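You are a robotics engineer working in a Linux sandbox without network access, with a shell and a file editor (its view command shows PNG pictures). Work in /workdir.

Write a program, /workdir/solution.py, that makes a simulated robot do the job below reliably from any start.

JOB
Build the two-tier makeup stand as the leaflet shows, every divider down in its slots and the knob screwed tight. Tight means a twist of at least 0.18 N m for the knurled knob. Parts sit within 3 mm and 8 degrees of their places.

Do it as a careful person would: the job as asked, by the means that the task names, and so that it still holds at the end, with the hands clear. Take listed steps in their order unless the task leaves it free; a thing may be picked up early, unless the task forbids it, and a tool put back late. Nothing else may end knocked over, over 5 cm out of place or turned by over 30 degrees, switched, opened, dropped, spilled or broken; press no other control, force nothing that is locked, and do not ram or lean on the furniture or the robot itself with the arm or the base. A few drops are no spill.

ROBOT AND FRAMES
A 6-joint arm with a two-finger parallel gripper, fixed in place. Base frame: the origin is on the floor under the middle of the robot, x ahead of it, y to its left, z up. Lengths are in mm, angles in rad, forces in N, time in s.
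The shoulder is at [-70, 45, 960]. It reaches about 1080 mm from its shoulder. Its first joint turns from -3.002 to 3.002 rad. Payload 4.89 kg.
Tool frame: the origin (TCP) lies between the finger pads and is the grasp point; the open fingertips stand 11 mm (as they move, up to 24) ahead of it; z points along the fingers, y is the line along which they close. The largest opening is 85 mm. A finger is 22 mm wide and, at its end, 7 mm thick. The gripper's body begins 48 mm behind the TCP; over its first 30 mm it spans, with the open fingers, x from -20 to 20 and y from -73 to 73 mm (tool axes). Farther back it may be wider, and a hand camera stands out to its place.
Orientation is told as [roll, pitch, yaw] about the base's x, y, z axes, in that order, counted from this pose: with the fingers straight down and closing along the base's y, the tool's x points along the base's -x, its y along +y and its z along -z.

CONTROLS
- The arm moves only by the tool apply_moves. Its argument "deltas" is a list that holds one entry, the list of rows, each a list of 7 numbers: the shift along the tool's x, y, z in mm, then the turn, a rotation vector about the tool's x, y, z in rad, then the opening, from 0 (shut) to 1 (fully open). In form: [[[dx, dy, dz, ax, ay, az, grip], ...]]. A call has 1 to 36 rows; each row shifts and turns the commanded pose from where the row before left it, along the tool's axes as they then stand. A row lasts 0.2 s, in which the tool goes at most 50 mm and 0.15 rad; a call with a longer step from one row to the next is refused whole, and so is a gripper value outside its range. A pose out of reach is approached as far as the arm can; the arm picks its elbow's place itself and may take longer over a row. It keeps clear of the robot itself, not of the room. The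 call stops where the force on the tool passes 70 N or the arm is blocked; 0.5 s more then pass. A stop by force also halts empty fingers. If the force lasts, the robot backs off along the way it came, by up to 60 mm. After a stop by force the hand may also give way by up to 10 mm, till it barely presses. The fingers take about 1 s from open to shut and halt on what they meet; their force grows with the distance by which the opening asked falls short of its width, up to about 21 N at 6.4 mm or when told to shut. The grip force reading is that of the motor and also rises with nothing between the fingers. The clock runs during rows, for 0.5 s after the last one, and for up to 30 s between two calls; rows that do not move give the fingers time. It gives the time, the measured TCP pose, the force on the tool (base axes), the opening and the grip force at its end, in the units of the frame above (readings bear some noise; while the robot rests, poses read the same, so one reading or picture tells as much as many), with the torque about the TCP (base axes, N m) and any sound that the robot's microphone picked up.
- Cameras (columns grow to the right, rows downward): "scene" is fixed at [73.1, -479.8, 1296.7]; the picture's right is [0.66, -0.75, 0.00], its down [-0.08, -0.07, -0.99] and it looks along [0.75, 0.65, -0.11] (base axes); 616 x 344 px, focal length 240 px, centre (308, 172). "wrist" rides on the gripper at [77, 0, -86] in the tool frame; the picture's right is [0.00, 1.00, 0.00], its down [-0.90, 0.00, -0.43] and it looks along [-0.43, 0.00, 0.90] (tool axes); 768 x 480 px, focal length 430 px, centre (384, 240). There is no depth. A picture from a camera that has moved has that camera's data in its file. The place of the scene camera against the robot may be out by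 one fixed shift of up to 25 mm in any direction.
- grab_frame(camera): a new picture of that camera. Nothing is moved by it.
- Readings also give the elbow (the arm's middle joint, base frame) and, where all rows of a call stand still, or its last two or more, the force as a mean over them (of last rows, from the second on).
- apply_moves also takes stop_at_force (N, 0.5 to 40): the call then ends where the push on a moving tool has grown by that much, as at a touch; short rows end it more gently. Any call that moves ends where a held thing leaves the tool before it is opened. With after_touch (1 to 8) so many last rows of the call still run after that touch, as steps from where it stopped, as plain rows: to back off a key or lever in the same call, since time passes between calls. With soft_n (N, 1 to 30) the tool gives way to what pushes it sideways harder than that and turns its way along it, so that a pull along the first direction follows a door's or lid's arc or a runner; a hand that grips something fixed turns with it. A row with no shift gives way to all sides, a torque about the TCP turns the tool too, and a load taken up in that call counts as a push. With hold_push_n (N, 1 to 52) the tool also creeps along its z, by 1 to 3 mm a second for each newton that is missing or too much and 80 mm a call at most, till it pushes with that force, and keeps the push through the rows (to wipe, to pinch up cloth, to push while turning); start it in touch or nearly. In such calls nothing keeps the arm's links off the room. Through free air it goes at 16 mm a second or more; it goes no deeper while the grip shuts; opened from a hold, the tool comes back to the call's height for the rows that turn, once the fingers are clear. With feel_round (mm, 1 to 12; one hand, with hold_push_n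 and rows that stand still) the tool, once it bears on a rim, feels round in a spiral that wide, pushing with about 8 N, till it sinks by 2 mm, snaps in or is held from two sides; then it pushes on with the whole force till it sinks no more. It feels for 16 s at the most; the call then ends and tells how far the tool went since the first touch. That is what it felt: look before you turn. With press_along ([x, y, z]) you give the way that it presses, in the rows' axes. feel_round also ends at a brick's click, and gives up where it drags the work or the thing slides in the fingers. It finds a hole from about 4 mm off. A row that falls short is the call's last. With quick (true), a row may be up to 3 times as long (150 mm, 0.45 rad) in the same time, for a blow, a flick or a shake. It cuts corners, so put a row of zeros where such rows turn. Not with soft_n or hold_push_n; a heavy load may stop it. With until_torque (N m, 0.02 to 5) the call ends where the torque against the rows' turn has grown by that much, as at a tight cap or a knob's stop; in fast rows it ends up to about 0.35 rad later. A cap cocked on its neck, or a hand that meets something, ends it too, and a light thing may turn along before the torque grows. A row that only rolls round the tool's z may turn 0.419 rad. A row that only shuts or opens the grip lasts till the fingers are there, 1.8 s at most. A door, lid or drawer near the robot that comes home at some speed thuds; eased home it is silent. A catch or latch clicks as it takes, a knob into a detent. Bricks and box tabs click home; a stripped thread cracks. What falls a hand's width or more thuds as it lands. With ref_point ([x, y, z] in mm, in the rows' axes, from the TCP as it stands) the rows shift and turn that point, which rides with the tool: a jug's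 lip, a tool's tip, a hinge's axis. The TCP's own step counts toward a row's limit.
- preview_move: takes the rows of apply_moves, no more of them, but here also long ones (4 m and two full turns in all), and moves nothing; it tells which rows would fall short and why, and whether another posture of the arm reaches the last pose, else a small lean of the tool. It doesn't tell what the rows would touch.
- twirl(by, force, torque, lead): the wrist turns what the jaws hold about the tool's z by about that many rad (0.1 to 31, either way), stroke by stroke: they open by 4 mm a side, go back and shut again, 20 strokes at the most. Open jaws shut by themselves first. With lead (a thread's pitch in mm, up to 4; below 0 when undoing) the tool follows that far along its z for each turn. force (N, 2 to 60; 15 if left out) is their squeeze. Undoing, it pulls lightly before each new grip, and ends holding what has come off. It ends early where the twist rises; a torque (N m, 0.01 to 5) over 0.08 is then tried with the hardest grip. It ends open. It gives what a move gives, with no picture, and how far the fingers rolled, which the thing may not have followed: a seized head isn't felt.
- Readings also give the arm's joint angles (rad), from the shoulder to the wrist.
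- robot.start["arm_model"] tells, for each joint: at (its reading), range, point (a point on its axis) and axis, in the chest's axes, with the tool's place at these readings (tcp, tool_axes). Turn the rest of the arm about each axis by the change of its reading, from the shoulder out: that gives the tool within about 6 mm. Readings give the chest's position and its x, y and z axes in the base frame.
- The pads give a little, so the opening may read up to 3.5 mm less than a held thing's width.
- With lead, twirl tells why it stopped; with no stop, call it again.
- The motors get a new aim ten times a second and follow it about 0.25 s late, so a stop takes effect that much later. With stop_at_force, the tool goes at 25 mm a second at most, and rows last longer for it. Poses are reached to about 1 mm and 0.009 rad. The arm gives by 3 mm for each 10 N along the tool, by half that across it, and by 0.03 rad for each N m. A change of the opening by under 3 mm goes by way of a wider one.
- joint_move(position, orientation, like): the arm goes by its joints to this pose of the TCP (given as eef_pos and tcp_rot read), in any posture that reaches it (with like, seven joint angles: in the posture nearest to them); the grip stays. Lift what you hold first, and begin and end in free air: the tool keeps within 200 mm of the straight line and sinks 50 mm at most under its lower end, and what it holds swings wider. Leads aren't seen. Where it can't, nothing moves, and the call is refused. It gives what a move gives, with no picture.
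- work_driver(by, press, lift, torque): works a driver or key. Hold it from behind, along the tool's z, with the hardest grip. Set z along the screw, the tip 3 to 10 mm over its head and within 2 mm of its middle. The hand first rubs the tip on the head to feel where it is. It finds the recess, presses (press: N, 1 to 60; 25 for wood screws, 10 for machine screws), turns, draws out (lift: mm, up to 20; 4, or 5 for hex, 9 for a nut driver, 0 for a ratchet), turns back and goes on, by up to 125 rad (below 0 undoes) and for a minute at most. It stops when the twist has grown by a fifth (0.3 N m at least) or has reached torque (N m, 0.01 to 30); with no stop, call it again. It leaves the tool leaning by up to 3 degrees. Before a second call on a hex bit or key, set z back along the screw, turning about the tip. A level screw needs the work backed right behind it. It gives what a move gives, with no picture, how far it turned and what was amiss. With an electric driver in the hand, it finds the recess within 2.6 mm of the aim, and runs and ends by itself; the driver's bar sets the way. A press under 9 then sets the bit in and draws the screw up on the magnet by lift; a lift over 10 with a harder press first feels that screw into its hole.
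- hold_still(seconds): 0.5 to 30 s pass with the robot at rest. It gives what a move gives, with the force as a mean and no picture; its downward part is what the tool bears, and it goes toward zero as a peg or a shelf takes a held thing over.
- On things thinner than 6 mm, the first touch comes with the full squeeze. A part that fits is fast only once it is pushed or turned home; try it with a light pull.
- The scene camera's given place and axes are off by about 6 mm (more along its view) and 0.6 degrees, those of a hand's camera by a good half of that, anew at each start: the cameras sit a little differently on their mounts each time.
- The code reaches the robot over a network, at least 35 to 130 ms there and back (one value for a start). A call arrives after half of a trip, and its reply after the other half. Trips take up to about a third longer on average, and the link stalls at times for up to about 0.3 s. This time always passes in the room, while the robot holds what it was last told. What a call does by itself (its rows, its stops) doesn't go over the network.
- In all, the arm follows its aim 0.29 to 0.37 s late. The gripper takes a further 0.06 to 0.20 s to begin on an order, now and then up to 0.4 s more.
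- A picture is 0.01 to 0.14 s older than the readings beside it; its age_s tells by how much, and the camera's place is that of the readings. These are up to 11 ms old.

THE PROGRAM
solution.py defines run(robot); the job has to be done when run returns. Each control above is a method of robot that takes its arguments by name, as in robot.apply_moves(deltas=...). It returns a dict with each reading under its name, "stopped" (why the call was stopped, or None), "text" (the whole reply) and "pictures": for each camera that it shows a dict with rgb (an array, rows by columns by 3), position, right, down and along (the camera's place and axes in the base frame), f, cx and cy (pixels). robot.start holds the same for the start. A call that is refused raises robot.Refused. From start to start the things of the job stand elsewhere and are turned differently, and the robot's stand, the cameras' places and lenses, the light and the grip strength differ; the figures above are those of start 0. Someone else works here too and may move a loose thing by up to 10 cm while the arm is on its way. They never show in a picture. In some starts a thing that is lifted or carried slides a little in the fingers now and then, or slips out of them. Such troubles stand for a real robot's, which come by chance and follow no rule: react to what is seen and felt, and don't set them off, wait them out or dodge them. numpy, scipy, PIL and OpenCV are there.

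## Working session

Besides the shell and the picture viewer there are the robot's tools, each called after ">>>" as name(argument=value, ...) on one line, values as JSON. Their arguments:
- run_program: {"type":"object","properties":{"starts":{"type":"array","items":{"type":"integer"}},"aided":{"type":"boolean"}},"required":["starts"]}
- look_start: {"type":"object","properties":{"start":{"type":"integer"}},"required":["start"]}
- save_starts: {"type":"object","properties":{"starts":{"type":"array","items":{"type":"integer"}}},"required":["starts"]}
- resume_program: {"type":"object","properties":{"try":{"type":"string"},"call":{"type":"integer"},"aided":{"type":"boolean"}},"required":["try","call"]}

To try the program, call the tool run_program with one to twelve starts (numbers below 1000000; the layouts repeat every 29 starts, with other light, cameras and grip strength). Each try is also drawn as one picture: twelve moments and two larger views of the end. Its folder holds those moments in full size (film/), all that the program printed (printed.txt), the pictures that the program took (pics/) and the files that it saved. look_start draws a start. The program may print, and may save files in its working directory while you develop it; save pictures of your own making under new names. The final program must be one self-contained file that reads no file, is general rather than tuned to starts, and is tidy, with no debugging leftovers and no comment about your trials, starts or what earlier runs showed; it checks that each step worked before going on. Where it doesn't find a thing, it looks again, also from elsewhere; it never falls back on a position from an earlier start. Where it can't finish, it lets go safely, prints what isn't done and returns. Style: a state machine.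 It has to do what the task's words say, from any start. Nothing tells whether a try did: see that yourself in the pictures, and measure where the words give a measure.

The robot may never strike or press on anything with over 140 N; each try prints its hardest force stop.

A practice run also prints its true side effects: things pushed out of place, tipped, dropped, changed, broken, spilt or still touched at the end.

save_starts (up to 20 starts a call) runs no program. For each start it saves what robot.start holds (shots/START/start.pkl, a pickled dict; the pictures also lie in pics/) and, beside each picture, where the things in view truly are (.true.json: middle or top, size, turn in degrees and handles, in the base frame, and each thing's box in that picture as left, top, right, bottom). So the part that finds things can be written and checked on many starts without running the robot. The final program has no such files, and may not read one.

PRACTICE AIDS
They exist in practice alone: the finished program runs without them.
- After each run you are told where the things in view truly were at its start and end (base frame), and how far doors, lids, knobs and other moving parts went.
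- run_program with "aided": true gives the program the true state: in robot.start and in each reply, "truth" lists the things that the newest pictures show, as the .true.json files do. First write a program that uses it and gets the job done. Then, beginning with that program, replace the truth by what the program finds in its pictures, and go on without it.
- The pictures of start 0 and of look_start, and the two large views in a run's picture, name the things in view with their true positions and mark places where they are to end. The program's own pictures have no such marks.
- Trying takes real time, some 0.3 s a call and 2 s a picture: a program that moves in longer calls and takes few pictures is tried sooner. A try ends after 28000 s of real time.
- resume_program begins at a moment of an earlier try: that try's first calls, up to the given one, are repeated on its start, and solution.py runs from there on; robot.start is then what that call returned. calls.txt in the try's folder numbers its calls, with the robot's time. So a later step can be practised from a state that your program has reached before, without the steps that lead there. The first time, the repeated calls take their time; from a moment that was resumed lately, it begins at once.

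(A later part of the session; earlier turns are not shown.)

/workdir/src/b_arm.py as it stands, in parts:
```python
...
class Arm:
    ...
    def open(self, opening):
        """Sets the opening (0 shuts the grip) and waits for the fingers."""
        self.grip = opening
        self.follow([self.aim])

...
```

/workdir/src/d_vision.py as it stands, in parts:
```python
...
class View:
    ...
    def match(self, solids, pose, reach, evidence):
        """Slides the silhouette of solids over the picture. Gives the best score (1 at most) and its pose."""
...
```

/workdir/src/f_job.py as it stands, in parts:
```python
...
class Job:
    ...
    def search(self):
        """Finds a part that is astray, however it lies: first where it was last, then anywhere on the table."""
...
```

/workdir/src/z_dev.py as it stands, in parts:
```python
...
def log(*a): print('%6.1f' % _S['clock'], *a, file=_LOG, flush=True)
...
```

>>> run_program(starts=[29,31,33,35,37,39,41,43,45,47,51,53], aided=true)

```text
start 29: the program ran to its end; ended at 873 s after 443 calls; force stops 0; side effects: none; picture: runs/023_start29/film.png
truly, at the start (base frame, mm): stand base middle [505.0, 565.0, 811.0], turned -43.0 degrees; tall hub middle [667.0, 600.0, 771.0], turned -124.0 degrees; short hub middle [589.0, 362.0, 755.0], turned 60.0 degrees; upper tier middle [705.0, 288.0, 749.0], turned 123.0 degrees; tall divider middle [331.0, 863.0, 776.0], turned 72.0 degrees; tall divider middle [365.0, 852.0, 776.0], turned 72.0 degrees; tall divider middle [400.0, 841.0, 776.0], turned 72.0 degrees; tall divider middle [434.0, 829.0, 776.0], turned 72.0 degrees; short divider middle [724.0, 495.0, 766.0], turned 66.0 degrees; short divider middle [757.0, 480.0, 766.0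], turned 66.0 degrees; top disc middle [337.0, 628.0, 744.0], turned -67.0 degrees; knurled knob middle [468.0, 741.0, 752.0], turned 74.0 degrees
truly, at the end (base frame, mm): stand base middle [505.0, 565.0, 811.0], turned -43.0 degrees; tall hub middle [505.0, 565.0, 787.0], turned -133.0 degrees; short hub middle [505.0, 565.0, 849.0], turned 47.0 degrees; upper tier middle [505.0, 565.0, 827.0], turned 137.0 degrees; tall divider middle [544.0, 528.0, 786.0], turned -44.0 degrees; tall divider middle [468.0, 601.0, 786.0], turned -43.0 degrees; tall divider middle [470.0, 528.0, 786.0], turned -133.0 degrees; short divider middle [536.0, 537.0, 842.0], turned -43.0 degrees; short divider middle [534.0, 596.0, 842.0], turned 47.0 degrees; short divider middle [475.0, 593.0, 842.0], turned -43.0 degrees; short divider middle [478.0, 535.0, 842.0], turned 46.0 degrees; top disc middle [505.0, 565.0, 868.0], turned -88.0 degrees; knurled knob middle [505.0, 565.0, 885.0], turned 178.0 degrees; divider holder middle [772.0, 473.0, 749.0], turned -24.0 degrees; leaflet middle [708.0, 833.0, 873.0], turned -49.0 degrees; divider holder middle [382.0, 846.0, 749.0], turned -18.0 degrees
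The stand is built and its knob is tight.

start 31: the program ran to its end; ended at 913 s after 412 calls; force stops 0; side effects: none; picture: runs/023_start31/film.png
truly, at the start (base frame, mm): stand base middle [309.0, 590.0, 811.0], turned -64.0 degrees; tall hub middle [435.0, 706.0, 771.0], turned 80.0 degrees; short hub middle [427.0, 413.0, 755.0], turned -140.0 degrees; upper tier middle [570.0, 337.0, 749.0], turned 89.0 degrees; tall divider middle [193.0, 918.0, 776.0], turned 53.0 degrees; tall divider middle [221.0, 896.0, 776.0], turned 53.0 degrees; tall divider middle [250.0, 874.0, 776.0], turned 53.0 degrees; tall divider middle [279.0, 853.0, 776.0], turned 53.0 degrees; short divider middle [632.0, 578.0, 766.0], turned 39.0 degrees; short divider middle [655.0, 550.0, 766.0], turned 39.0 degrees; short divider middle [678.0, 522.0, 766.0], turned 39.0 degrees; short divider middle [701.0, 494.0, 766.0], turned 39.0 degrees; top disc middle [78.0, 852.0, 744.0], turned 143.0 degrees; knurled knob middle [58.0, 639.0, 752.0], turned 119.0 degrees
truly, at the end (base frame, mm): stand base middle [309.0, 590.0, 811.0], turned -64.0 degrees; short hub middle [309.0, 590.0, 849.0], turned -64.0 degrees; upper tier middle [309.0, 590.0, 827.0], turned 115.0 degrees; tall divider middle [331.0, 544.0, 786.0], turned -65.0 degrees; tall divider middle [262.0, 568.0, 786.0], turned -154.0 degrees; tall divider middle [287.0, 637.0, 786.0], turned 116.0 degrees; tall divider middle [356.0, 612.0, 786.0], turned 25.0 degrees; short divider middle [327.0, 553.0, 842.0], turned 115.0 degrees; short divider middle [272.0, 572.0, 842.0], turned 26.0 degrees; short divider middle [292.0, 627.0, 842.0], turned 115.0 degrees; short divider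 middle [346.0, 608.0, 842.0], turned 25.0 degrees; top disc middle [309.0, 590.0, 868.0], turned 100.0 degrees; knurled knob middle [309.0, 590.0, 885.0], turned -168.0 degrees; divider holder middle [235.0, 886.0, 749.0], turned -37.0 degrees; leaflet middle [585.0, 862.0, 873.0], turned -46.0 degrees; divider holder middle [667.0, 535.0, 749.0], turned -51.0 degrees
The stand is built and its knob is tight.

start 33: the program ran to its end; ended at 917 s after 446 calls; force stops 0; side effects: none; picture: runs/023_start33/film.png
truly, at the start (base frame, mm): stand base middle [545.0, 634.0, 811.0], turned -71.0 degrees; tall hub middle [291.0, 766.0, 771.0], turned 173.0 degrees; short hub middle [297.0, 682.0, 755.0], turned 46.0 degrees; upper tier middle [659.0, 368.0, 749.0], turned 171.0 degrees; tall divider middle [344.0, 855.0, 776.0], turned 55.0 degrees; tall divider middle [374.0, 834.0, 776.0], turned 55.0 degrees; tall divider middle [403.0, 813.0, 776.0], turned 55.0 degrees; tall divider middle [433.0, 793.0, 776.0], turned 55.0 degrees; short divider middle [791.0, 495.0, 766.0], turned 28.0 degrees; short divider middle [808.0, 463.0, 766.0], turned 28.0 degrees; short divider middle [825.0, 431.0, 766.0], turned 28.0 degrees; short divider middle [842.0, 400.0, 766.0], turned 28.0 degrees; top disc middle [131.0, 816.0, 744.0], turned 20.0 degrees; knurled knob middle [349.0, 719.0, 752.0], turned 116.0 degrees; divider holder middle [389.0, 824.0, 749.0], turned -35.0 degrees
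truly, at the end (base frame, mm): stand base middle [545.0, 634.0, 811.0], turned -71.0 degrees; short hub middle [545.0, 634.0, 849.0], turned 19.0 degrees; upper tier middle [545.0, 634.0, 827.0], turned -161.0 degrees; tall divider middle [562.0, 586.0, 786.0], turned 108.0 degrees; tall divider middle [496.0, 618.0, 786.0], turned 19.0 degrees; tall divider middle [528.0, 684.0, 786.0], turned 109.0 degrees; short divider middle [559.0, 596.0, 842.0], turned 109.0 degrees; short divider middle [507.0, 621.0, 842.0], turned 19.0 degrees; short divider middle [532.0, 674.0, 842.0], turned 109.0 degrees; short divider middle [584.0, 648.0, 842.0], turned 19.0 degrees; top disc middle [545.0, 634.0, 868.0], turned -7.0 degrees; knurled knob middle [545.0, 634.0, 885.0], turned -176.0 degrees; divider holder middle [388.0, 824.0, 749.0], turned -35.0 degrees; leaflet middle [773.0, 825.0, 873.0], turned -30.0 degrees; divider holder middle [816.0, 448.0, 749.0], turned -62.0 degrees
The stand is built and its knob is tight.

start 35: the program ran to its end; ended at 909 s after 451 calls; force stops 0; side effects: none; picture: runs/023_start35/film.png
truly, at the start (base frame, mm): stand base middle [564.0, 616.0, 811.0], turned 42.0 degrees; tall hub middle [217.0, 653.0, 771.0], turned 90.0 degrees; short hub middle [728.0, 498.0, 755.0], turned -178.0 degrees; upper tier middle [692.0, 285.0, 749.0], turned -68.0 degrees; tall divider middle [395.0, 862.0, 776.0], turned 55.0 degrees; tall divider middle [424.0, 841.0, 776.0], turned 55.0 degrees; tall divider middle [454.0, 821.0, 776.0], turned 55.0 degrees; tall divider middle [483.0, 800.0, 776.0], turned 55.0 degrees; short divider middle [757.0, 578.0, 766.0], turned 54.0 degrees; short divider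 middle [786.0, 557.0, 766.0], turned 54.0 degrees; short divider middle [815.0, 536.0, 766.0], turned 54.0 degrees; short divider middle [844.0, 515.0, 766.0], turned 54.0 degrees; top disc middle [157.0, 897.0, 744.0], turned -177.0 degrees; knurled knob middle [251.0, 833.0, 752.0], turned -35.0 degrees
truly, at the end (base frame, mm): stand base middle [564.0, 616.0, 811.0], turned 42.0 degrees; short hub middle [564.0, 616.0, 849.0], turned 132.0 degrees; upper tier middle [564.0, 616.0, 827.0], turned -48.0 degrees; tall divider middle [599.0, 577.0, 786.0], turned 131.0 degrees; tall divider middle [525.0, 580.0, 786.0], turned 42.0 degrees; tall divider middle [529.0, 654.0, 786.0], turned 132.0 degrees; short divider middle [595.0, 643.0, 842.0], turned 41.0 degrees; short divider middle [537.0, 646.0, 842.0], turned -48.0 degrees; short divider middle [533.0, 587.0, 842.0], turned -137.0 degrees; short divider middle [592.0, 585.0, 842.0], turned 132.0 degrees; top disc middle [564.0, 616.0, 868.0], turned 157.0 degrees; knurled knob middle [564.0, 616.0, 885.0], turned 39.0 degrees; leaflet middle [659.0, 874.0, 873.0], turned -42.0 degrees; divider holder middle [800.0, 547.0, 749.0], turned -36.0 degrees; divider holder middle [440.0, 831.0, 749.0], turned -35.0 degrees
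The stand is built and its knob is tight.

start 37: the program ran to its end; ended at 861 s after 417 calls; force stops 0; side effects: none; picture: runs/023_start37/film.png
truly, at the start (base frame, mm): stand base middle [438.0, 627.0, 811.0], turned -77.0 degrees; tall hub middle [479.0, 415.0, 771.0], turned 18.0 degrees; short hub middle [305.0, 501.0, 755.0], turned 110.0 degrees; upper tier middle [706.0, 280.0, 749.0], turned 113.0 degrees; tall divider middle [290.0, 908.0, 776.0], turned 26.0 degrees; tall divider middle [305.0, 875.0, 776.0], turned 26.0 degrees; tall divider middle [321.0, 843.0, 776.0], turned 26.0 degrees; tall divider middle [336.0, 810.0, 776.0], turned 26.0 degrees; short divider middle [593.0, 521.0, 766.0], turned 79.0 degrees; short divider middle [628.0, 514.0, 766.0], turned 79.0 degrees; short divider middle [663.0, 507.0, 766.0], turned 79.0 degrees; short divider middle [699.0, 500.0, 766.0], turned 79.0 degrees; top disc middle [183.0, 639.0, 744.0], turned -110.0 degrees; knurled knob middle [251.0, 577.0, 752.0], turned -132.0 degrees
truly, at the end (base frame, mm): stand base middle [438.0, 627.0, 811.0], turned -77.0 degrees; short hub middle [438.0, 627.0, 849.0], turned 105.0 degrees; upper tier middle [438.0, 627.0, 827.0], turned 103.0 degrees; tall divider middle [449.0, 577.0, 786.0], turned -77.0 degrees; tall divider middle [387.0, 615.0, 786.0], turned -167.0 degrees; tall divider middle [426.0, 678.0, 786.0], turned 103.0 degrees; tall divider middle [488.0, 639.0, 786.0], turned 13.0 degrees; short divider middle [478.0, 637.0, 842.0], turned 13.0 degrees; short divider middle [428.0, 667.0, 842.0], turned 103.0 degrees; short divider middle [398.0, 618.0, 842.0], turned 13.0 degrees; short divider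 middle [447.0, 588.0, 842.0], turned 103.0 degrees; top disc middle [438.0, 627.0, 868.0], turned -120.0 degrees; knurled knob middle [438.0, 627.0, 885.0], turned -37.0 degrees; divider holder middle [646.0, 510.0, 749.0], turned -11.0 degrees; leaflet middle [709.0, 757.0, 873.0], turned -54.0 degrees; divider holder middle [313.0, 859.0, 749.0], turned -64.0 degrees
The stand is built and its knob is tight.

start 39: the program ran to its end; ended at 850 s after 420 calls; force stops 0; side effects: none; picture: runs/023_start39/film.png
truly, at the start (base frame, mm): stand base middle [488.0, 446.0, 811.0], turned -29.0 degrees; tall hub middle [294.0, 594.0, 771.0], turned 94.0 degrees; short hub middle [720.0, 405.0, 755.0], turned 7.0 degrees; upper tier middle [603.0, 215.0, 749.0], turned 8.0 degrees; tall divider middle [357.0, 710.0, 776.0], turned 40.0 degrees; tall divider middle [380.0, 682.0, 776.0], turned 40.0 degrees; tall divider middle [403.0, 655.0, 776.0], turned 40.0 degrees; short divider middle [761.0, 339.0, 766.0], turned 54.0 degrees; short divider middle [790.0, 318.0, 766.0], turned 54.0 degrees; short divider middle [819.0, 297.0, 766.0], turned 54.0 degrees; short divider middle [849.0, 276.0, 766.0], turned 54.0 degrees; top disc middle [235.0, 645.0, 744.0], turned 120.0 degrees; knurled knob middle [385.0, 574.0, 752.0], turned -66.0 degrees
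truly, at the end (base frame, mm): stand base middle [488.0, 446.0, 811.0], turned -29.0 degrees; short hub middle [488.0, 447.0, 849.0], turned 61.0 degrees; upper tier middle [488.0, 447.0, 827.0], turned 60.0 degrees; tall divider middle [462.0, 401.0, 786.0], turned 61.0 degrees; tall divider middle [443.0, 472.0, 786.0], turned -29.0 degrees; tall divider middle [533.0, 421.0, 786.0], turned -30.0 degrees; short divider middle [524.0, 426.0, 842.0], turned -30.0 degrees; short divider middle [509.0, 482.0, 842.0], turned 60.0 degrees; short divider middle [453.0, 467.0, 842.0], turned -30.0 degrees; short divider middle [468.0, 411.0, 842.0], turned 60.0 degrees; top disc middle [488.0, 446.0, 868.0], turned 90.0 degrees; knurled knob middle [488.0, 446.0, 885.0], turned 43.0 degrees; divider holder middle [369.0, 696.0, 749.0], turned -50.0 degrees; leaflet middle [719.0, 731.0, 873.0], turned -36.0 degrees; divider holder middle [805.0, 307.0, 749.0], turned -36.0 degrees
The stand is built and its knob is tight.

start 41: the program ran to its end; ended at 881 s after 427 calls; force stops 0; side effects: none; picture: runs/023_start41/film.png
truly, at the start (base frame, mm): stand base middle [728.0, -150.0, 811.0], turned 47.0 degrees; tall hub middle [734.0, 198.0, 771.0], turned -125.0 degrees; short hub middle [527.0, -187.0, 755.0], turned 167.0 degrees; upper tier middle [637.0, -481.0, 749.0], turned 132.0 degrees; tall divider middle [654.0, 173.0, 776.0], turned -34.0 degrees; tall divider middle [634.0, 144.0, 776.0], turned -34.0 degrees; tall divider middle [614.0, 114.0, 776.0], turned -34.0 degrees; tall divider middle [594.0, 84.0, 776.0], turned -34.0 degrees; short divider middle [808.0, -374.0, 766.0], turned 1.0 degrees; short divider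 middle [808.0, -410.0, 766.0], turned 1.0 degrees; short divider middle [809.0, -446.0, 766.0], turned 1.0 degrees; short divider middle [810.0, -482.0, 766.0], turned 1.0 degrees; top disc middle [854.0, 129.0, 744.0], turned 112.0 degrees; knurled knob middle [501.0, 85.0, 752.0], turned -74.0 degrees; divider holder middle [624.0, 129.0, 749.0], turned -124.0 degrees
truly, at the end (base frame, mm): stand base middle [727.0, -150.0, 811.0], turned 47.0 degrees; short hub middle [727.0, -150.0, 849.0], turned -133.0 degrees; upper tier middle [727.0, -150.0, 827.0], turned 137.0 degrees; tall divider middle [692.0, -187.0, 786.0], turned 47.0 degrees; tall divider middle [689.0, -115.0, 786.0], turned -43.0 degrees; tall divider middle [764.0, -110.0, 786.0], turned 47.0 degrees; short divider middle [757.0, -178.0, 842.0], turned -43.0 degrees; short divider middle [756.0, -120.0, 842.0], turned 47.0 degrees; short divider middle [697.0, -122.0, 842.0], turned -43.0 degrees; short divider middle [700.0, -180.0, 842.0], turned 47.0 degrees; top disc middle [727.0, -150.0, 868.0], turned 92.0 degrees; knurled knob middle [727.0, -150.0, 885.0], turned 5.0 degrees; leaflet middle [1021.0, -133.0, 873.0], turned -95.0 degrees; divider holder middle [624.0, 129.0, 749.0], turned -124.0 degrees; divider holder middle [809.0, -427.0, 749.0], turned -89.0 degrees
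The stand is built and its knob is tight.

start 43: the program ran to its end; ended at 612 s after 366 calls; force stops 0; side effects: none; picture: runs/023_start43/film.png
truly, at the start (base frame, mm): stand base middle [507.0, 667.0, 811.0], turned -61.0 degrees; tall hub middle [139.0, 900.0, 771.0], turned 132.0 degrees; short hub middle [273.0, 676.0, 755.0], turned -175.0 degrees; upper tier middle [581.0, 421.0, 749.0], turned -37.0 degrees; tall divider middle [338.0, 928.0, 776.0], turned 11.0 degrees; tall divider middle [345.0, 892.0, 776.0], turned 11.0 degrees; tall divider middle [352.0, 857.0, 776.0], turned 11.0 degrees; tall divider middle [359.0, 822.0, 776.0], turned 11.0 degrees; short divider middle [695.0, 588.0, 766.0], turned 80.0 degrees; short divider middle [731.0, 582.0, 766.0], turned 80.0 degrees; short divider middle [766.0, 576.0, 766.0], turned 80.0 degrees; short divider middle [802.0, 569.0, 766.0], turned 80.0 degrees; top disc middle [147.0, 750.0, 744.0], turned 49.0 degrees; knurled knob middle [26.0, 801.0, 752.0], turned 140.0 degrees
truly, at the end (base frame, mm): stand base middle [507.0, 667.0, 811.0], turned -61.0 degrees; tall hub middle [507.0, 668.0, 787.0], turned 119.0 degrees; short hub middle [281.0, 667.0, 755.0], turned -178.0 degrees; upper tier middle [507.0, 667.0, 827.0], turned -61.0 degrees; tall divider middle [532.0, 622.0, 786.0], turned 119.0 degrees; tall divider middle [462.0, 642.0, 786.0], turned -151.0 degrees; tall divider middle [481.0, 713.0, 786.0], turned -60.0 degrees; top disc middle [147.0, 750.0, 744.0], turned 49.0 degrees; knurled knob middle [26.0, 801.0, 752.0], turned 140.0 degrees; divider holder middle [348.0, 875.0, 749.0], turned -79.0 degrees; leaflet middle [592.0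, 939.0, 873.0], turned -45.0 degrees
Stopped: the step "carry" keeps failing. Not fitted: 1 x short hub, 4 x short divider, 1 x top disc, 1 x knob. The knob is not tight.

start 45: the program ran to its end; ended at 922 s after 443 calls; force stops 0; side effects: none; picture: runs/023_start45/film.png
truly, at the start (base frame, mm): stand base middle [571.0, 528.0, 811.0], turned 18.0 degrees; tall hub middle [341.0, 577.0, 771.0], turned 7.0 degrees; short hub middle [428.0, 420.0, 755.0], turned -99.0 degrees; upper tier middle [721.0, 222.0, 749.0], turned -136.0 degrees; tall divider middle [315.0, 751.0, 776.0], turned 52.0 degrees; tall divider middle [343.0, 729.0, 776.0], turned 52.0 degrees; tall divider middle [372.0, 707.0, 776.0], turned 52.0 degrees; tall divider middle [400.0, 685.0, 776.0], turned 52.0 degrees; short divider middle [750.0, 422.0, 766.0], turned 59.0 degrees; short divider middle [781.0, 403.0, 766.0], turned 59.0 degrees; short divider middle [812.0, 385.0, 766.0], turned 59.0 degrees; short divider middle [843.0, 366.0, 766.0], turned 59.0 degrees; top disc middle [275.0, 653.0, 744.0], turned 65.0 degrees; knurled knob middle [415.0, 812.0, 752.0], turned 40.0 degrees
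truly, at the end (base frame, mm): stand base middle [571.0, 528.0, 811.0], turned 18.0 degrees; short hub middle [571.0, 528.0, 849.0], turned -72.0 degrees; upper tier middle [571.0, 527.0, 827.0], turned -163.0 degrees; tall divider middle [587.0, 478.0, 786.0], turned 108.0 degrees; tall divider middle [522.0, 512.0, 786.0], turned 18.0 degrees; tall divider middle [555.0, 577.0, 786.0], turned 108.0 degrees; short divider middle [610.0, 540.0, 842.0], turned 17.0 degrees; short divider middle [559.0, 567.0, 842.0], turned 107.0 degrees; short divider middle [532.0, 515.0, 842.0], turned 17.0 degrees; short divider middle [584.0, 488.0, 842.0], turned 107.0 degrees; top disc middle [571.0, 528.0, 868.0], turned 38.0 degrees; knurled knob middle [571.0, 528.0, 885.0], turned 110.0 degrees; divider holder middle [796.0, 394.0, 749.0], turned -31.0 degrees; leaflet middle [855.0, 639.0, 873.0], turned -54.0 degrees; divider holder middle [358.0, 718.0, 749.0], turned -38.0 degrees
The stand is built and its knob is tight.

start 47: the program ran to its end; ended at 131 s after 72 calls; force stops 0; side effects: none; picture: runs/023_start47/film.png
truly, at the start (base frame, mm): stand base middle [468.0, 462.0, 811.0], turned 45.0 degrees; tall hub middle [569.0, 666.0, 771.0], turned 140.0 degrees; short hub middle [839.0, 295.0, 755.0], turned -178.0 degrees; upper tier middle [631.0, 313.0, 749.0], turned -54.0 degrees; tall divider middle [317.0, 806.0, 776.0], turned 52.0 degrees; tall divider middle [346.0, 784.0, 776.0], turned 52.0 degrees; tall divider middle [374.0, 762.0, 776.0], turned 52.0 degrees; tall divider middle [403.0, 740.0, 776.0], turned 52.0 degrees; short divider middle [768.0, 475.0, 766.0], turned 27.0 degrees; short divider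 middle [785.0, 443.0, 766.0], turned 27.0 degrees; short divider middle [801.0, 411.0, 766.0], turned 27.0 degrees; short divider middle [818.0, 379.0, 766.0], turned 27.0 degrees; top disc middle [516.0, 716.0, 744.0], turned -133.0 degrees; knurled knob middle [330.0, 580.0, 752.0], turned -114.0 degrees
truly, at the end (base frame, mm): stand base middle [468.0, 462.0, 811.0], turned 45.0 degrees; tall hub middle [468.0, 462.0, 787.0], turned 135.0 degrees; upper tier middle [631.0, 313.0, 749.0], turned -54.0 degrees; tall divider middle [317.0, 806.0, 776.0], turned 52.0 degrees; tall divider middle [346.0, 784.0, 776.0], turned 52.0 degrees; tall divider middle [374.0, 762.0, 776.0], turned 52.0 degrees; tall divider middle [444.0, 722.0, 753.0], turned 52.0 degrees; top disc middle [516.0, 716.0, 744.0], turned -133.0 degrees; knurled knob middle [330.0, 580.0, 752.0], turned -114.0 degrees; divider holder middle [360.0, 773.0, 749.0], turned -38.0 degrees; leaflet middle [702.0, 822.0, 873.0], turned -35.0 degrees
Stopped: the hand can't get at the tall divider. Not fitted: 4 x tall divider, 1 x upper tier, 1 x short hub, 4 x short divider, 1 x top disc, 1 x knob. The knob is not tight.

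start 51: the program ran to its end; ended at 1148 s after 559 calls; force stops 0; side effects: none; picture: runs/023_start51/film.png
truly, at the start (base frame, mm): stand base middle [427.0, 673.0, 811.0], turned 68.0 degrees; tall hub middle [123.0, 657.0, 771.0], turned 50.0 degrees; short hub middle [304.0, 449.0, 755.0], turned -142.0 degrees; upper tier middle [696.0, 329.0, 749.0], turned 135.0 degrees; tall divider middle [129.0, 804.0, 776.0], turned 37.0 degrees; tall divider middle [151.0, 776.0, 776.0], turned 37.0 degrees; tall divider middle [172.0, 747.0, 776.0], turned 37.0 degrees; tall divider middle [194.0, 718.0, 776.0], turned 37.0 degrees; short divider middle [578.0, 565.0, 766.0], turned 72.0 degrees; short divider middle [612.0, 554.0, 766.0], turned 72.0 degrees; short divider middle [646.0, 543.0, 766.0], turned 72.0 degrees; short divider middle [680.0, 532.0, 766.0], turned 72.0 degrees; top disc middle [51.0, 856.0, 744.0], turned 158.0 degrees; knurled knob middle [123.0, 930.0, 752.0], turned -96.0 degrees; divider holder middle [161.0, 761.0, 749.0], turned -53.0 degrees
truly, at the end (base frame, mm): stand base middle [427.0, 673.0, 811.0], turned 68.0 degrees; short hub middle [428.0, 674.0, 849.0], turned 158.0 degrees; upper tier middle [427.0, 674.0, 827.0], turned 159.0 degrees; tall divider middle [409.0, 625.0, 786.0], turned 68.0 degrees; tall divider middle [380.0, 693.0, 786.0], turned -22.0 degrees; tall divider middle [476.0, 654.0, 786.0], turned -22.0 degrees; short divider middle [467.0, 659.0, 842.0], turned -21.0 degrees; short divider middle [442.0, 712.0, 842.0], turned 70.0 degrees; short divider middle [389.0, 688.0, 842.0], turned -20.0 degrees; short divider middle [413.0, 636.0, 842.0], turned 69.0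 degrees; top disc middle [427.0, 674.0, 868.0], turned 115.0 degrees; knurled knob middle [427.0, 673.0, 885.0], turned 5.0 degrees; leaflet middle [670.0, 784.0, 873.0], turned -44.0 degrees; divider holder middle [629.0, 549.0, 749.0], turned -18.0 degrees; divider holder middle [162.0, 761.0, 749.0], turned -53.0 degrees
The stand is built and its knob is tight.

start 53: the program ran to its end; ended at 893 s after 435 calls; force stops 0; side effects: none; picture: runs/023_start53/film.png
truly, at the start (base frame, mm): stand base middle [587.0, 490.0, 811.0], turned -132.0 degrees; tall hub middle [541.0, 721.0, 771.0], turned 169.0 degrees; short hub middle [550.0, 321.0, 755.0], turned 28.0 degrees; upper tier middle [760.0, 158.0, 749.0], turned -62.0 degrees; tall divider middle [281.0, 747.0, 776.0], turned 44.0 degrees; tall divider middle [306.0, 721.0, 776.0], turned 44.0 degrees; tall divider middle [330.0, 695.0, 776.0], turned 44.0 degrees; tall divider middle [355.0, 669.0, 776.0], turned 44.0 degrees; short divider middle [791.0, 446.0, 766.0], turned 5.0 degrees; short divider middle [794.0, 411.0, 766.0], turned 5.0 degrees; short divider middle [798.0, 375.0, 766.0], turned 5.0 degrees; short divider middle [801.0, 339.0, 766.0], turned 5.0 degrees; top disc middle [366.0, 916.0, 744.0], turned 160.0 degrees; knurled knob middle [382.0, 529.0, 752.0], turned 116.0 degrees
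truly, at the end (base frame, mm): stand base middle [587.0, 490.0, 811.0], turned -132.0 degrees; short hub middle [587.0, 491.0, 849.0], turned 48.0 degrees; upper tier middle [588.0, 490.0, 827.0], turned -42.0 degrees; tall divider middle [553.0, 452.0, 786.0], turned 49.0 degrees; tall divider middle [548.0, 526.0, 786.0], turned -42.0 degrees; tall divider middle [626.0, 456.0, 786.0], turned -42.0 degrees; short divider middle [561.0, 460.0, 842.0], turned 48.0 degrees; short divider middle [557.0, 517.0, 842.0], turned -41.0 degrees; short divider middle [615.0, 522.0, 842.0], turned 48.0 degrees; short divider middle [619.0, 463.0, 842.0], turned -42.0 degrees; top disc middle [587.0, 490.0, 868.0], turned -107.0 degrees; knurled knob middle [587.0, 490.0, 885.0], turned -152.0 degrees; divider holder middle [796.0, 393.0, 749.0], turned -84.0 degrees; leaflet middle [780.0, 771.0, 873.0], turned -50.0 degrees; divider holder middle [318.0, 708.0, 749.0], turned -46.0 degrees
The stand is built and its knob is tight.
```

```bash
cd /workdir && python3 tmp/sm.py 23 900
```

```text
023_start29 DONE 872.8 END real 1719 cpu 36 pics 120
023_start31 DONE 913.3 END real 1851 cpu 34 pics 107
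023_start33 WITHDRAW(top disc #394 p105 z879.1) DONE 916.6 END real 1931 cpu 34 pics 117
023_start35 DONE 908.6 END real 1916 cpu 34 pics 120
023_start37 DONE 860.6 END real 1813 cpu 34 pics 110
023_start39 DONE 849.7 END real 1818 cpu 36 pics 111
023_start41 DONE 880.6 END real 1839 cpu 38 pics 111
023_start43 WITHDRAW(short hub #248 p72 z851.4) WITHDRAW(short hub #258 p74 z849.9) WITHDRAW(short hub #267 p76 z851.2) WITHDRAW(short hub #276 p78 z851.1) WITHDRAW(short hub #286 p80 z849.5) WITHDRAW(short hub #297 p83 z851.2) WITHDRAW(short hub #309 p86 z849.6) WITHDRAW(short hub #320 p89 z850.9) WITHDRAW(short hub #328 p91 z875.4) WITHDRAW(short hub #338 p93 z849.3) WITHDRAW(short hub #347 p95 z850.8) WITHDRAW(short hub #358 p98 z851.0) 611.9 GAVE UP the step "carry" keeps failing 611.9 END real 1225 cpu 32 pics 98
023_start45 DONE 921.4 END real 1888 cpu 36 pics 121
023_start47 DROPPED(tall divider #63 p23 z815.7) SEARCH(tall divider #63 p23) RETRIEVE(tall divider #71 p27) 131.4 GAVE UP the hand can't get at the tall divider 131.4 END real 222 cpu 18 pics 27
023_start51 DROPPED(tall hub #36 p16 z901.3) SEARCH(tall hub #46 p21) RETRIEVE(tall hub #54 p25) SET_DOWN(tall hub #64 p28) SEARCH(tall hub #73 p29) RETRIEVE(tall hub #81 p33) SET_DOWN(tall hub #93 p37) SEARCH(tall hub #102 p38) CARRY(tall hub #119 p45) RETRIEVE(knob #500 p145) SET_DOWN(knob #511 p149) SEARCH(knob #520 p150) DONE 1147.4 END real 2098 cpu 50 pics 160
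023_start53 DONE 892.4 END real 1808 cpu 36 pics 119
```

```bash
cd /workdir && cat tmp/tl.sh; tail -40 runs/023_start47/log.txt | cut -c1-220
```

```text
#!/bin/sh
grep -E "TEST|silhouette|edges|plan|RETRIEVE|SET_DOWN|SEARCH|DROPPED|stop|CRASH|Error|heard|END|tug|WITHDRAW" $1 | sed 's/stopped in row//; s/the force on the tool changed.*//; s/  */ /g; s/array//g' | cut -c1-${2:-175}
  92.7       p19 fit tall divider [402.6 743.8 745.8 y51.9] share 0.32 d [-0.5   3.25 -0.29] -0.4 err(-3.3 6.0 -0.4 y-0.1 t0)
  92.7       p19 fit tall divider [373.7 762.3 746.0 y52.1] share 0.75 d [ 0.08 -0.99  0.  ] -0.2 err(-0.3 0.3 -0.0 y0.1 t0)
  92.7       p19 fit tall divider [371.1 764.5 746.3 y51.7] share 0.42 d [-1.55  0.42  0.18] -0.6 err(-0.0 0.3 0.0 y-0.3 t0)
  92.7       p19 fit tall divider [374.7 763.3 746.0 y51.9] share 0.26 d [ 0.09  0.71 -0.04] -0.5 err(-2.2 3.5 -0.2 y-0.1 t0)
  92.7       p19 fit tall divider [345.2 784.1 746.0 y52.2] share 0.76 d [ 0.08 -1.23  0.  ] -0.1 err(-0.8 0.1 -0.0 y0.2 t0)
  92.7       p19 fit tall divider [341.4 788.2 746.5 y50.3] share 0.55 d [-2.81  2.17  0.43] -2.0 err(-1.8 2.1 0.3 y-1.7 t0)
  92.7       p19 fit tall divider [346.2 784.6 746.1 y51.2] share 0.27 d [ 0.12 -0.04  0.01] -1.2 err(-2.6 2.8 -0.1 y-0.8 t0)
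  92.7       p19 fit tall divider [316.7 806.1 746.0 y52.3] share 0.94 d [ 0.07 -1.22  0.  ] -0.1 err(-0.3 0.1 -0.0 y0.3 t0)
  92.7       p19 fit tall divider [315.9 805.4 745.8 y52.6] share 0.49 d [ 0.22 -2.73 -0.22] 0.3 err(1.8 -2.8 -0.4 y0.6 t0)
  92.7       p19 fit tall divider [317.5 806.7 746.1 y51.9] share 0.51 d [-0.1   0.11 -0.02] -0.4 err(-2.3 2.9 -0.2 y-0.1 t0)
  96.2       p20 see tall divider [('0.82', '[402.4 741.0 746.0 y52.3]', 'err(-0.6 1.0 -0.0 y0.3 t0)')]
  96.2       p20 see top disc [('0.96', '[515.9 716.6 740.0 y0.0]', 'err(-0.1 0.6 0.5 y0.0 t0)')]
  96.2       p20 fit tall divider [402.8 740.8 746.0 y52.1] share 0.97 d [ 0.4  -0.19  0.  ] -0.2 err(-0.2 0.8 -0.0 y0.1 t0)
  96.2       p20 fit tall divider [401.1 741.2 746.1 y53.6] share 0.42 d [-0.28 -0.53 -0.01] 1.3 err(1.0 -1.0 -0.2 y1.6 t0)
  96.2       p20 fit tall divider [404.0 743.0 745.9 y52.3] share 0.37 d [ 0.75  2.67 -0.13] 0.0 err(-1.8 5.2 -0.3 y0.3 t0)
  96.2       p20 fit tall divider [374.1 762.7 746.0 y52.1] share 0.74 d [ 0.24 -0.4   0.  ] -0.2 err(0.1 0.7 -0.0 y0.1 t0)
  96.2       p20 fit tall divider [372.4 763.6 746.1 y51.9] share 0.36 d [-0.51 -0.17  0.04] -0.4 err(1.2 -0.6 -0.1 y-0.1 t0)
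  96.2       p20 fit tall divider [374.5 766.1 745.8 y51.1] share 0.34 d [-0.34  3.75 -0.31] -1.2 err(-2.4 6.3 -0.5 y-0.9 t0)
  96.2       p20 fit tall divider [345.5 784.6 746.0 y52.1] share 0.75 d [ 0.13 -0.41  0.  ] -0.2 err(-0.5 0.6 -0.0 y0.1 t0)
  96.2       p20 fit tall divider [342.7 786.7 746.3 y51.8] share 0.42 d [-1.68  0.95  0.23] -0.5 err(-0.4 0.5 0.1 y-0.2 t0)
  96.2       p20 fit tall divider [346.4 785.4 746.0 y51.6] share 0.24 d [ 0.11  1.03 -0.07] -0.7 err(-2.4 3.6 -0.2 y-0.4 t0)
  96.2       p20 fit tall divider [316.9 806.5 746.0 y52.3] share 0.77 d [ 0.06 -0.55  0.  ] -0.1 err(-0.1 0.5 -0.0 y0.3 t0)
  96.2       p20 fit tall divider [313.3 810.1 746.5 y51.8] share 0.52 d [-2.63  2.26  0.42] -0.5 err(-0.8 1.9 0.3 y-0.2 t0)
  96.2       p20 fit tall divider [317.7 807.5 746.0 y51.8] share 0.28 d [-0.18  1.12 -0.1 ] -0.5 err(-2.2 3.7 -0.2 y-0.2 t0)
  96.2 #54 p20 CHOOSE_GRIP tall divider w85.3  F [-0.4 -0.3  0.1]
  96.2    grip lean -0.00 slot 0
  96.2 #54 p20 GRASP tall divider w85.3  F [-0.4 -0.3  0.1]
 101.7       p21 fit tall divider [402.6 740.5 746.0 y52.2] share 0.98 d [-0.18 -0.3   0.  ] 0.1 err(-0.4 0.5 -0.0 y0.2 t0)
 105.4       p22 fit tall divider [402.6 740.5 746.0 y52.2] share 0.98 d [-0.01 -0.    0.  ] 0.0 err(-0.4 0.5 -0.0 y0.2 t0)
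 108.2    held [0.06 0.   0.54] [-0.  0. -0.]
 108.2 #62 p23 LIFT tall divider w4.0 under 745.7 F [ 0.03 -0.15  0.2 ]
 110.9 #63 p23 DROPPED tall divider w0.0 under 815.7 F [-0.6 -0.4  0.1]
 110.9 #63 p23 SEARCH tall divider w0.0  F [-0.6 -0.4  0.1]
 113.3       p24 fit base [468.0 461.9 740.0 y44.6] share 0.80 d [0.32 0.16 0.  ] 0.0 err(-0.0 -0.1 0.0 y-0.4 t0)
 127.1    p27 silhouette [440.43 717.68] mid[443.8 722.0 753.0] up[0.01 0.93 -0.36] low 740.0 err(-0.2 -0.0 0.0 y0.7 t111)
 127.1       p27 edges 3 tall divider mid[443.6 721.8 753.3] up[0.00 -0.93 0.37] low 740.4 err(-0.4 -0.2 0.3 y0.4 t111) STRAY
 127.1 #71 p27 RETRIEVE tall divider w85.2  F [ 0.6  0.4 -0.1]
 127.1    plan None
 131.4 GAVE UP the hand can't get at the tall divider
 131.4 END real 222 cpu 18 pics 27
```

```bash
cd /workdir && awk '/LOCATE short hub/{f=1} f' runs/023_start43/log.txt | grep -v " see " | head -75 | sed 's/stopped in row//; s/the force on the tool changed.*//; s/  */ /g' | cut -c1-190; ls runs/023_start43/pics | sed -n '68,80p'
```

```text
 391.1 #229 p66 LOCATE short hub w85.3 F [0.8 0.3 0.4]
 394.8 p67 fit short hub [273.1 677.0 740.0 y0.0] share 0.89 d [ 0.07 -0.27 0. ] 0.0 err(0.1 1.0 0.0 y-5.0 t0)
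 394.8 p67 fit short hub [273.1 676.9 740.0 y4.1] share 0.87 d [-0. -0.09 0. ] -0.4 err(0.1 0.9 0.0 y-0.9 t0)
 394.8 #231 p67 CHOOSE_GRIP short hub w85.3 F [ 0.1 0. -0.5]
 394.8 grip lean -0.00 slot 0
 394.8 #231 p67 GRASP short hub w85.3 F [ 0.1 0. -0.5]
 398.2 p68 fit short hub [273.4 676.9 740.0 y4.6] share 0.80 d [0.37 0.01 0. ] 0.4 err(0.4 0.9 0.0 y-0.4 t0)
 401.8 p69 fit short hub [273.4 677.1 740.0 y4.6] share 0.91 d [-0.01 0.17 0. ] 0.0 err(0.4 1.1 0.0 y-0.4 t0)
 404.5 p70 fit short hub [273.4 676.6 740.0 y4.6] share 0.85 d [-0.33 -0.26 0. ] -0.0 err(0.4 0.6 0.0 y-0.4 t0)
 404.5 held [-0.32 0.12 -0.96] [-0. 0. 0.]
 404.5 #239 p70 LIFT short hub w37.2 under 740.6 F [-0.06 0.08 0.18]
 406.4 #240 p70 CARRY short hub w37.2 under 775.6 F [-0.3 0.4 -0.9]
 409.9 #241 p70 ALIGN short hub w37.2 under 902.0 F [-0.2 0.5 -0.4]
 409.9 p71 held err(-0.1 -0.0 17.9 y0.3 t0) tool-aim [0.46 0.66 0.88] [ 4.65 -1.06 3.34]
 409.9 p71 fit upper tier [506.4 667.3 818.0 y28.7] share 0.78 d [ 0.11 -0.27 0. ] 0.1 err(-0.6 0.3 -0.0 y-0.3 t0)
 412.0 p72 held err(-0.3 0.2 18.5 y-0.1 t0) tool-aim [0.31 0.18 0.54] [-3.91 2.04 -3.3 ]
 412.0 #245 p72 INSERT short hub w37.2 under 892.2 F [ 0.7 -0.2 0. ]
 419.2 #247 stop [506.7, 666.6, 882.9] [0.4, 0.2, 1.1] 3: 
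 420.7 feel 4.5 False aim z 881.4 [-0.05 0.04 2.36] [0.02, -0.04, -0.01]
 420.7 #248 p72 WITHDRAW short hub w37.2 under 851.4 F [-0.05 0.04 2.36]
 424.0 #249 p72 CARRY short hub w37.2 under 902.0 F [-0.1 0.3 -0.8]
 425.0 #250 p72 ALIGN short hub w37.2 under 902.0 F [ 0. -0.6 -0.9]
 425.0 p73 held err(-0.2 -0.0 17.9 y-0.1 t0) tool-aim [-0.62 -0.02 -1.06] [-4.29 2.07 -3.27]
 425.0 p73 fit upper tier [506.2 667.0 818.0 y28.7] share 0.83 d [-0.26 -0.22 0. ] -0.0 err(-0.8 0.0 -0.0 y-0.3 t0)
 427.2 p74 held err(0.1 -0.2 18.0 y0.3 t0) tool-aim [-0.11 -0.01 0.02] [ 4.07 -0.26 5.89]
 427.2 #254 p74 INSERT short hub w37.2 under 892.0 F [-0.5 -0.4 -0.3]
 434.2 #256 stop [506.5, 666.8, 882.9] [-0.5, 0.4, 0.9] 3: 
 437.1 feel 4.5 False aim z 879.9 [0.12 0.05 5.78] [0.0, 0.04, 0.0]
 437.1 #258 p74 WITHDRAW short hub w37.2 under 849.9 F [0.12 0.05 5.78]
 440.6 #259 p74 CARRY short hub w37.2 under 902.0 F [ 0.2 0.5 -1. ]
 441.7 #260 p74 ALIGN short hub w37.2 under 902.0 F [ 0.5 0.3 -1. ]
 441.7 p75 held err(-0.6 0.3 18.1 y-0.4 t0) tool-aim [-0.33 0.14 -0.87] [ 3.76 -0.4 1.1 ]
 441.7 p75 fit upper tier [506.3 667.3 818.0 y28.8] share 0.79 d [0.14 0.27 0. ] 0.0 err(-0.7 0.3 -0.0 y-0.2 t0)
 443.8 p76 held err(-0.4 0.3 18.4 y-0.4 t0) tool-aim [-0.26 -0.14 -0.58] [ 3.63 -0.29 2.26]
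 443.8 #264 p76 INSERT short hub w37.2 under 891.8 F [ 1.1 -0.6 -1.3]
 450.9 #266 stop [506.2, 667.0, 882.7] [0.9, 0.3, 0.4] 3: 
 452.4 feel 4.5 False aim z 881.2 [ 0.28 -0.59 3.81] [-0.02, 0.03, -0.03]
 452.4 #267 p76 WITHDRAW short hub w37.2 under 851.2 F [ 0.28 -0.59 3.81]
 455.7 #268 p76 CARRY short hub w37.2 under 902.0 F [-0.5 -0.3 -1.2]
 456.8 #269 p76 ALIGN short hub w37.2 under 902.0 F [ 1.2 -0.2 -0.5]
 456.8 p77 held err(0.3 0.1 17.6 y-0.1 t0) tool-aim [ 0.36 -0.14 -1.41] [ 1.91 0.16 -3.69]
 456.8 p77 fit upper tier [506.3 667.2 818.0 y28.8] share 0.79 d [-0.01 -0.08 0. ] 0.0 err(-0.7 0.2 -0.0 y-0.2 t0)
 458.9 p78 held err(-0.5 -0.0 17.7 y-0.1 t0) tool-aim [-0.42 -0.2 -0.34] [ 1.97 0.55 -3.43]
 458.9 #273 p78 INSERT short hub w37.2 under 891.9 F [-0.2 0.2 -0.2]
 465.9 #275 stop [506.7, 666.7, 882.6] [-0.7, -0.2, 0.2] 3: 
 467.3 feel 4.5 False aim z 881.1 [ 0.1 -0.44 2.29] [0.02, 0.03, -0.01]
 467.3 #276 p78 WITHDRAW short hub w37.2 under 851.1 F [ 0.1 -0.44 2.29]
 470.6 #277 p78 CARRY short hub w37.2 under 902.0 F [ 0.3 -0.2 -0.8]
 471.7 #278 p78 ALIGN short hub w37.2 under 902.0 F [ 0.2 0.1 -0.5]
 471.7 p79 held err(0.0 0.3 18.4 y-0.3 t0) tool-aim [-0.05 0.55 -0.64] [1.57 0.49 0.34]
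 471.7 p79 fit upper tier [506.3 667.4 818.0 y28.7] share 0.79 d [-0. 0.17 0. ] -0.1 err(-0.7 0.4 -0.0 y-0.3 t0)
 473.8 p80 held err(0.0 0.3 17.8 y-0.3 t0) tool-aim [-0.04 0.35 -0.15] [ 1.64 0.71 -1.42]
 473.8 #282 p80 INSERT short hub w37.2 under 891.9 F [ 0.1 -0.5 0.4]
 480.9 #284 stop [506.8, 666.3, 882.5] [1.1, 1.0, 0.5] 3: 
 483.8 feel 4.5 False aim z 879.5 [-0.07 0.27 5.98] [-0.04, -0.03, -0.01]
 483.8 #286 p80 WITHDRAW short hub w37.2 under 849.5 F [-0.07 0.27 5.98]
 487.3 #287 p80 CARRY short hub w37.2 under 902.0 F [-0.2 -0.4 -1.7]
 488.4 #288 p80 ALIGN short hub w37.2 under 902.0 F [ 0.1 -0.3 -0.4]
 488.4 p81 held err(-0.5 -0.5 17.7 y-0.3 t1) tool-aim [ 0.06 -0.61 -1.26] [-4.7 -3.11 -2.59]
 488.4 p81 fit upper tier [506.2 667.2 818.0 y28.8] share 0.79 d [-0.13 -0.17 0. ] 0.1 err(-0.8 0.2 -0.0 y-0.2 t0)
 490.6 p82 held err(-0.4 -0.5 17.8 y-0.3 t1) tool-aim [-0.69 -0.35 -0.16] [-4.17 -3.07 -1.22]
 491.7 p83 held err(-0.4 -0.4 17.6 y-0.3 t1) tool-aim [-0.21 -0.33 -0.31] [-3.66 -2.37 -0.83]
 491.7 #294 p83 INSERT short hub w37.2 under 891.8 F [-0.6 -0.5 -1.4]
 498.9 #296 stop [506.8, 666.8, 882.7] [1.9, -0.6, 0.0] 3: 
 500.3 feel 4.5 False aim z 881.2 [-0.35 -3.06 2.42] [-0.04, 0.01, 0.05]
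 500.3 #297 p83 WITHDRAW short hub w37.2 under 851.2 F [-0.35 -3.06 2.42]
 503.6 #298 p83 CARRY short hub w37.2 under 902.0 F [0.6 0.3 0.4]
 505.1 #299 p83 ALIGN short hub w37.2 under 902.0 F [-0.5 0.4 -0.3]
 505.1 p84 held err(0.0 0.2 17.4 y0.5 t0) tool-aim [ 0.85 0.22 -1.56] [-1.26 -0.53 3.61]
 505.1 p84 fit upper tier [506.3 667.1 818.0 y28.8] share 0.78 d [ 0.09 -0.07 0. ] 0.0 err(-0.7 0.1 -0.0 y-0.2 t0)
 507.1 p85 held err(0.0 0.6 17.7 y0.5 t0) tool-aim [-0.24 0.69 -0.26] [-1.36 -0.52 4.08]
 508.2 p86 held err(0.1 0.2 17.5 y0.5 t0) tool-aim [-0.37 -0.28 -0.35] [-0.61 -0.49 3.33]
 508.2 #305 p86 INSERT short hub w37.2 under 891.8 F [ 0.3 -0.6 -0.9]
 515.4 #307 stop [506.7, 666.5, 882.6] [-0.5, 1.0, 0.0] 3: 
 518.2 feel 4.5 False aim z 879.6 [-0.63 -0.19 5.91] [0.01, 0.03, 0.03]
117_wrist.png
119_wrist.json
119_wrist.png
122_wrist.json
122_wrist.png
125_wrist.json
125_wrist.png
128_wrist.json
128_wrist.png
132_wrist.json
132_wrist.png
135_wrist.json
135_wrist.png
```

```bash
cd /workdir && cat tmp/t29.py; cat tmp/rv.py | head -60; ls runs/023_start47/pics | tail -8
```

```text
from rv import *
run=sys.argv[1]
montage([picture(run,int(n))['rgb'] for n in sys.argv[2:]],3,'m.png',0.62)
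# review helpers: rebuild views and state from a dev run
from vis import *
import json
exec(source('a','b','c','d','e','f'))
KINDS={k.name:k for k in LEAFLET+[BASE]}
def states(run):
    out=[]
    with open(f'/workdir/runs/{run}/states.pkl','rb') as f:
        while True:
            try: out.append(pickle.load(f))
            except EOFError: return out
def picture(run,n):
    f=sorted(glob.glob(f'/workdir/runs/{run}/pics/*_wrist.png'))
    f=[x for x in f if not os.path.basename(x).startswith('000')][n-1]
    p=json.load(open(f[:-4]+'.json')); p['rgb']=np.array(Image.open(f).convert('RGB')); return p
def state_at(run,n):
    return [s for s in states(run) if s['pics']<n][-1]
def scene_of(s):
    sc=Scene(); sc.base=s['base']; sc.fitted=[(KINDS[k],p) for k,p in s['fitted']]; sc.seen={KINDS[k]:v for k,v in s['seen'].items()}
    sc.racks={KINDS[k]:v for k,v in s['racks'].items()}; sc.table=np.unpackbits(s['table']).reshape(sc.table.shape)>0 if 'table' in s else sc.table; return sc
def view_at(run,n,opening=None):
    s=state_at(run,n); p=picture(run,n)
    return View(p,s['mount'],s['opening'] if opening is None else opening),p['rgb'],s
081_wrist.json
081_wrist.png
084_wrist.json
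084_wrist.png
086_wrist.json
086_wrist.png
089_wrist.json
089_wrist.png
```

```bash
cd /workdir && python3 - <<'E'
import glob,re
for d in sorted(glob.glob('runs/0*_start*')):
    try: L=open(d+'/log.txt').read().split('\n')
    except OSError: continue
    kind=None; last=None
    for l in L:
        m=re.match(r'\s*([\d.]+) #(\d+) p(\d+) ([A-Z_]+) (.*?) w([\d.]+)',l)
        if m:
            kind=m.group(5); st=m.group(4); w=m.group(6)
            if st=='GRASP': last=None
            if st=='DROPPED' and int(d[5:8]) in (19,23): print(d[5:],'DROPPED',kind,'after',prev)
            prev=st
        m=re.search(r'p(\d+) held err\((\S+) (\S+) (\S+) y(\S+) t(\S+)\)',l)
        if m and st in('ALIGN','FIND_STAND'):
            e=[float(x) for x in m.groups()[1:5]]; t=m.group(6)
            if (abs(e[2])>2 or abs(e[0])>2 or abs(e[1])>2 or (t not in('0','1','None','180','179'))) and max(map(abs,e[:3]))<30 and (last is None or abs(last-e[2])>1.5):
                print(d[5:],kind,'p'+m.group(1),e,'t',t,'w',w); last=e[2]
E
```

```text
018_start1 tall divider p38 [-0.2, 0.3, 3.5, 0.1] t 1 w 4.0
018_start1 tall divider p45 [0.1, 0.1, 3.5, 0.4] t 0 w 4.1
018_start1 short divider p70 [-0.0, -0.4, 5.5, -0.1] t 0 w 4.1
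018_start1 short divider p84 [-0.1, 0.2, 3.0, 0.3] t 0 w 3.9
018_start14 tall divider p50 [0.8, 0.9, 5.8, 0.0] t 0 w 4.0
018_start14 short divider p83 [0.6, 0.7, 2.2, -0.2] t 0 w 4.1
018_start14 short divider p92 [0.8, 0.6, 4.8, 0.5] t 1 w 4.0
018_start23 tall divider p50 [0.8, -0.4, 8.4, -0.4] t 2 w 4.3
018_start23 short divider p87 [0.1, -0.6, 2.3, -0.2] t 0 w 4.0
018_start23 short divider p102 [0.6, 0.2, 2.7, 0.4] t 1 w 4.4
018_start23 short divider p109 [0.0, -0.4, 2.9, -0.2] t 0 w 4.0
018_start3 tall divider p36 [-0.1, 0.2, 8.4, -0.5] t 1 w 4.0
018_start3 knob p131 [-0.5, 0.5, 2.1, 0.0] t 0 w 29.4
019_start0 DROPPED tall hub after ALIGN
019_start12 DROPPED tall hub after ALIGN
019_start12 tall divider p30 [-0.1, 0.2, 6.8, -0.2] t 1 w 4.1
019_start12 tall divider p39 [0.6, 0.3, 8.4, 0.5] t 0 w 3.9
019_start15 DROPPED tall hub after ALIGN
019_start32 DROPPED tall divider after LIFT
019_start32 tall divider p28 [0.4, 0.2, 3.3, 0.2] t 0 w 3.8
019_start32 tall divider p36 [0.3, 0.5, 3.0, 0.5] t 0 w 3.9
019_start32 DROPPED short divider after ALIGN
019_start49 tall hub p27 [-0.3, -0.0, 4.7, 0.4] t 0 w 37.0
019_start49 upper tier p74 [-0.2, 0.3, 5.2, 0.0] t 0 w 20.7
019_start49 upper tier p80 [-0.5, 0.8, 7.5, 0.5] t 0 w 20.7
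019_start49 short hub p90 [0.1, 0.9, 7.3, -0.5] t 0 w 37.1
019_start49 short divider p120 [0.5, 0.0, 4.4, 0.4] t 0 w 4.3
019_start5 tall divider p63 [0.1, -0.1, 3.0, 0.2] t 0 w 4.1
019_start5 DROPPED short divider after LIFT
019_start5 short divider p120 [-0.5, 1.3, 3.3, 0.4] t 1 w 4.0
019_start6 tall hub p23 [1.5, 0.6, 2.3, -0.1] t 1 w 37.2
019_start9 tall divider p46 [-0.5, -0.4, 7.4, 0.3] t 1 w 3.8
019_start9 short divider p103 [-0.4, -0.4, 3.5, -0.1] t 0 w 4.0
022_start22 short divider p157 [0.3, -0.5, -5.9, 0.2] t 0 w 4.2
022_start25 short divider p146 [-0.1, -0.1, 3.7, 0.0] t 0 w 4.1
022_start3 tall divider p54 [-0.4, 0.4, 6.9, -0.5] t 1 w 4.2
022_start3 tall divider p88 [0.7, -0.6, 5.9, 0.0] t 180 w 3.7
023_start31 tall divider p30 [0.5, 0.4, 6.5, -0.0] t 0 w 4.1
023_start31 tall divider p37 [-0.1, 0.2, 7.0, -0.0] t 0 w 4.1
023_start31 tall divider p44 [0.1, 0.9, 3.4, 0.3] t 0 w 4.0
023_start31 short divider p74 [0.3, -0.3, 4.1, -0.3] t 0 w 3.8
023_start31 short divider p82 [0.4, 0.3, 5.6, -0.3] t 1 w 4.2
023_start33 short divider p72 [-0.5, -0.5, 4.4, 0.3] t 1 w 3.8
023_start39 tall divider p24 [-0.3, 0.2, 2.7, 0.1] t 0 w 3.9
023_start39 tall divider p47 [-0.5, 0.7, 3.2, 0.4] t 0 w 3.9
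023_start39 upper tier p54 [-0.3, -0.4, 3.6, -0.4] t 0 w 20.8
023_start39 short hub p63 [0.6, 0.2, 3.5, -0.2] t 0 w 37.1
023_start43 tall divider p37 [-0.4, 0.8, 3.6, -0.1] t 0 w 3.9
023_start43 tall divider p53 [-0.4, 0.2, 2.1, -0.4] t 0 w 4.2
023_start43 upper tier p60 [0.2, 0.7, 5.1, 0.2] t 0 w 20.7
023_start43 short hub p71 [-0.1, -0.0, 17.9, 0.3] t 0 w 37.2
023_start45 tall divider p33 [-0.1, 0.3, 5.8, -0.3] t 0 w 4.2
023_start45 short divider p96 [-1.1, -0.7, 3.7, 0.4] t 0 w 3.8
023_start45 short divider p105 [0.1, -0.2, 3.7, 0.1] t 0 w 4.1
023_start47 DROPPED tall divider after LIFT
023_start51 DROPPED tall hub after ALIGN
023_start51 tall hub p47 [0.6, -0.0, 2.1, 0.1] t 0 w 37.6
023_start51 tall divider p70 [0.5, 0.1, 3.1, -0.3] t 0 w 4.3
023_start51 upper tier p89 [0.4, 0.4, 5.9, 0.3] t 0 w 20.9
```

```bash
cd /workdir/tmp && python3 t29.py 023_start47 25 26 27 && python3 -c "
from PIL import Image; print(Image.open('m.png').size)"
```

```text
(1428, 298)
```

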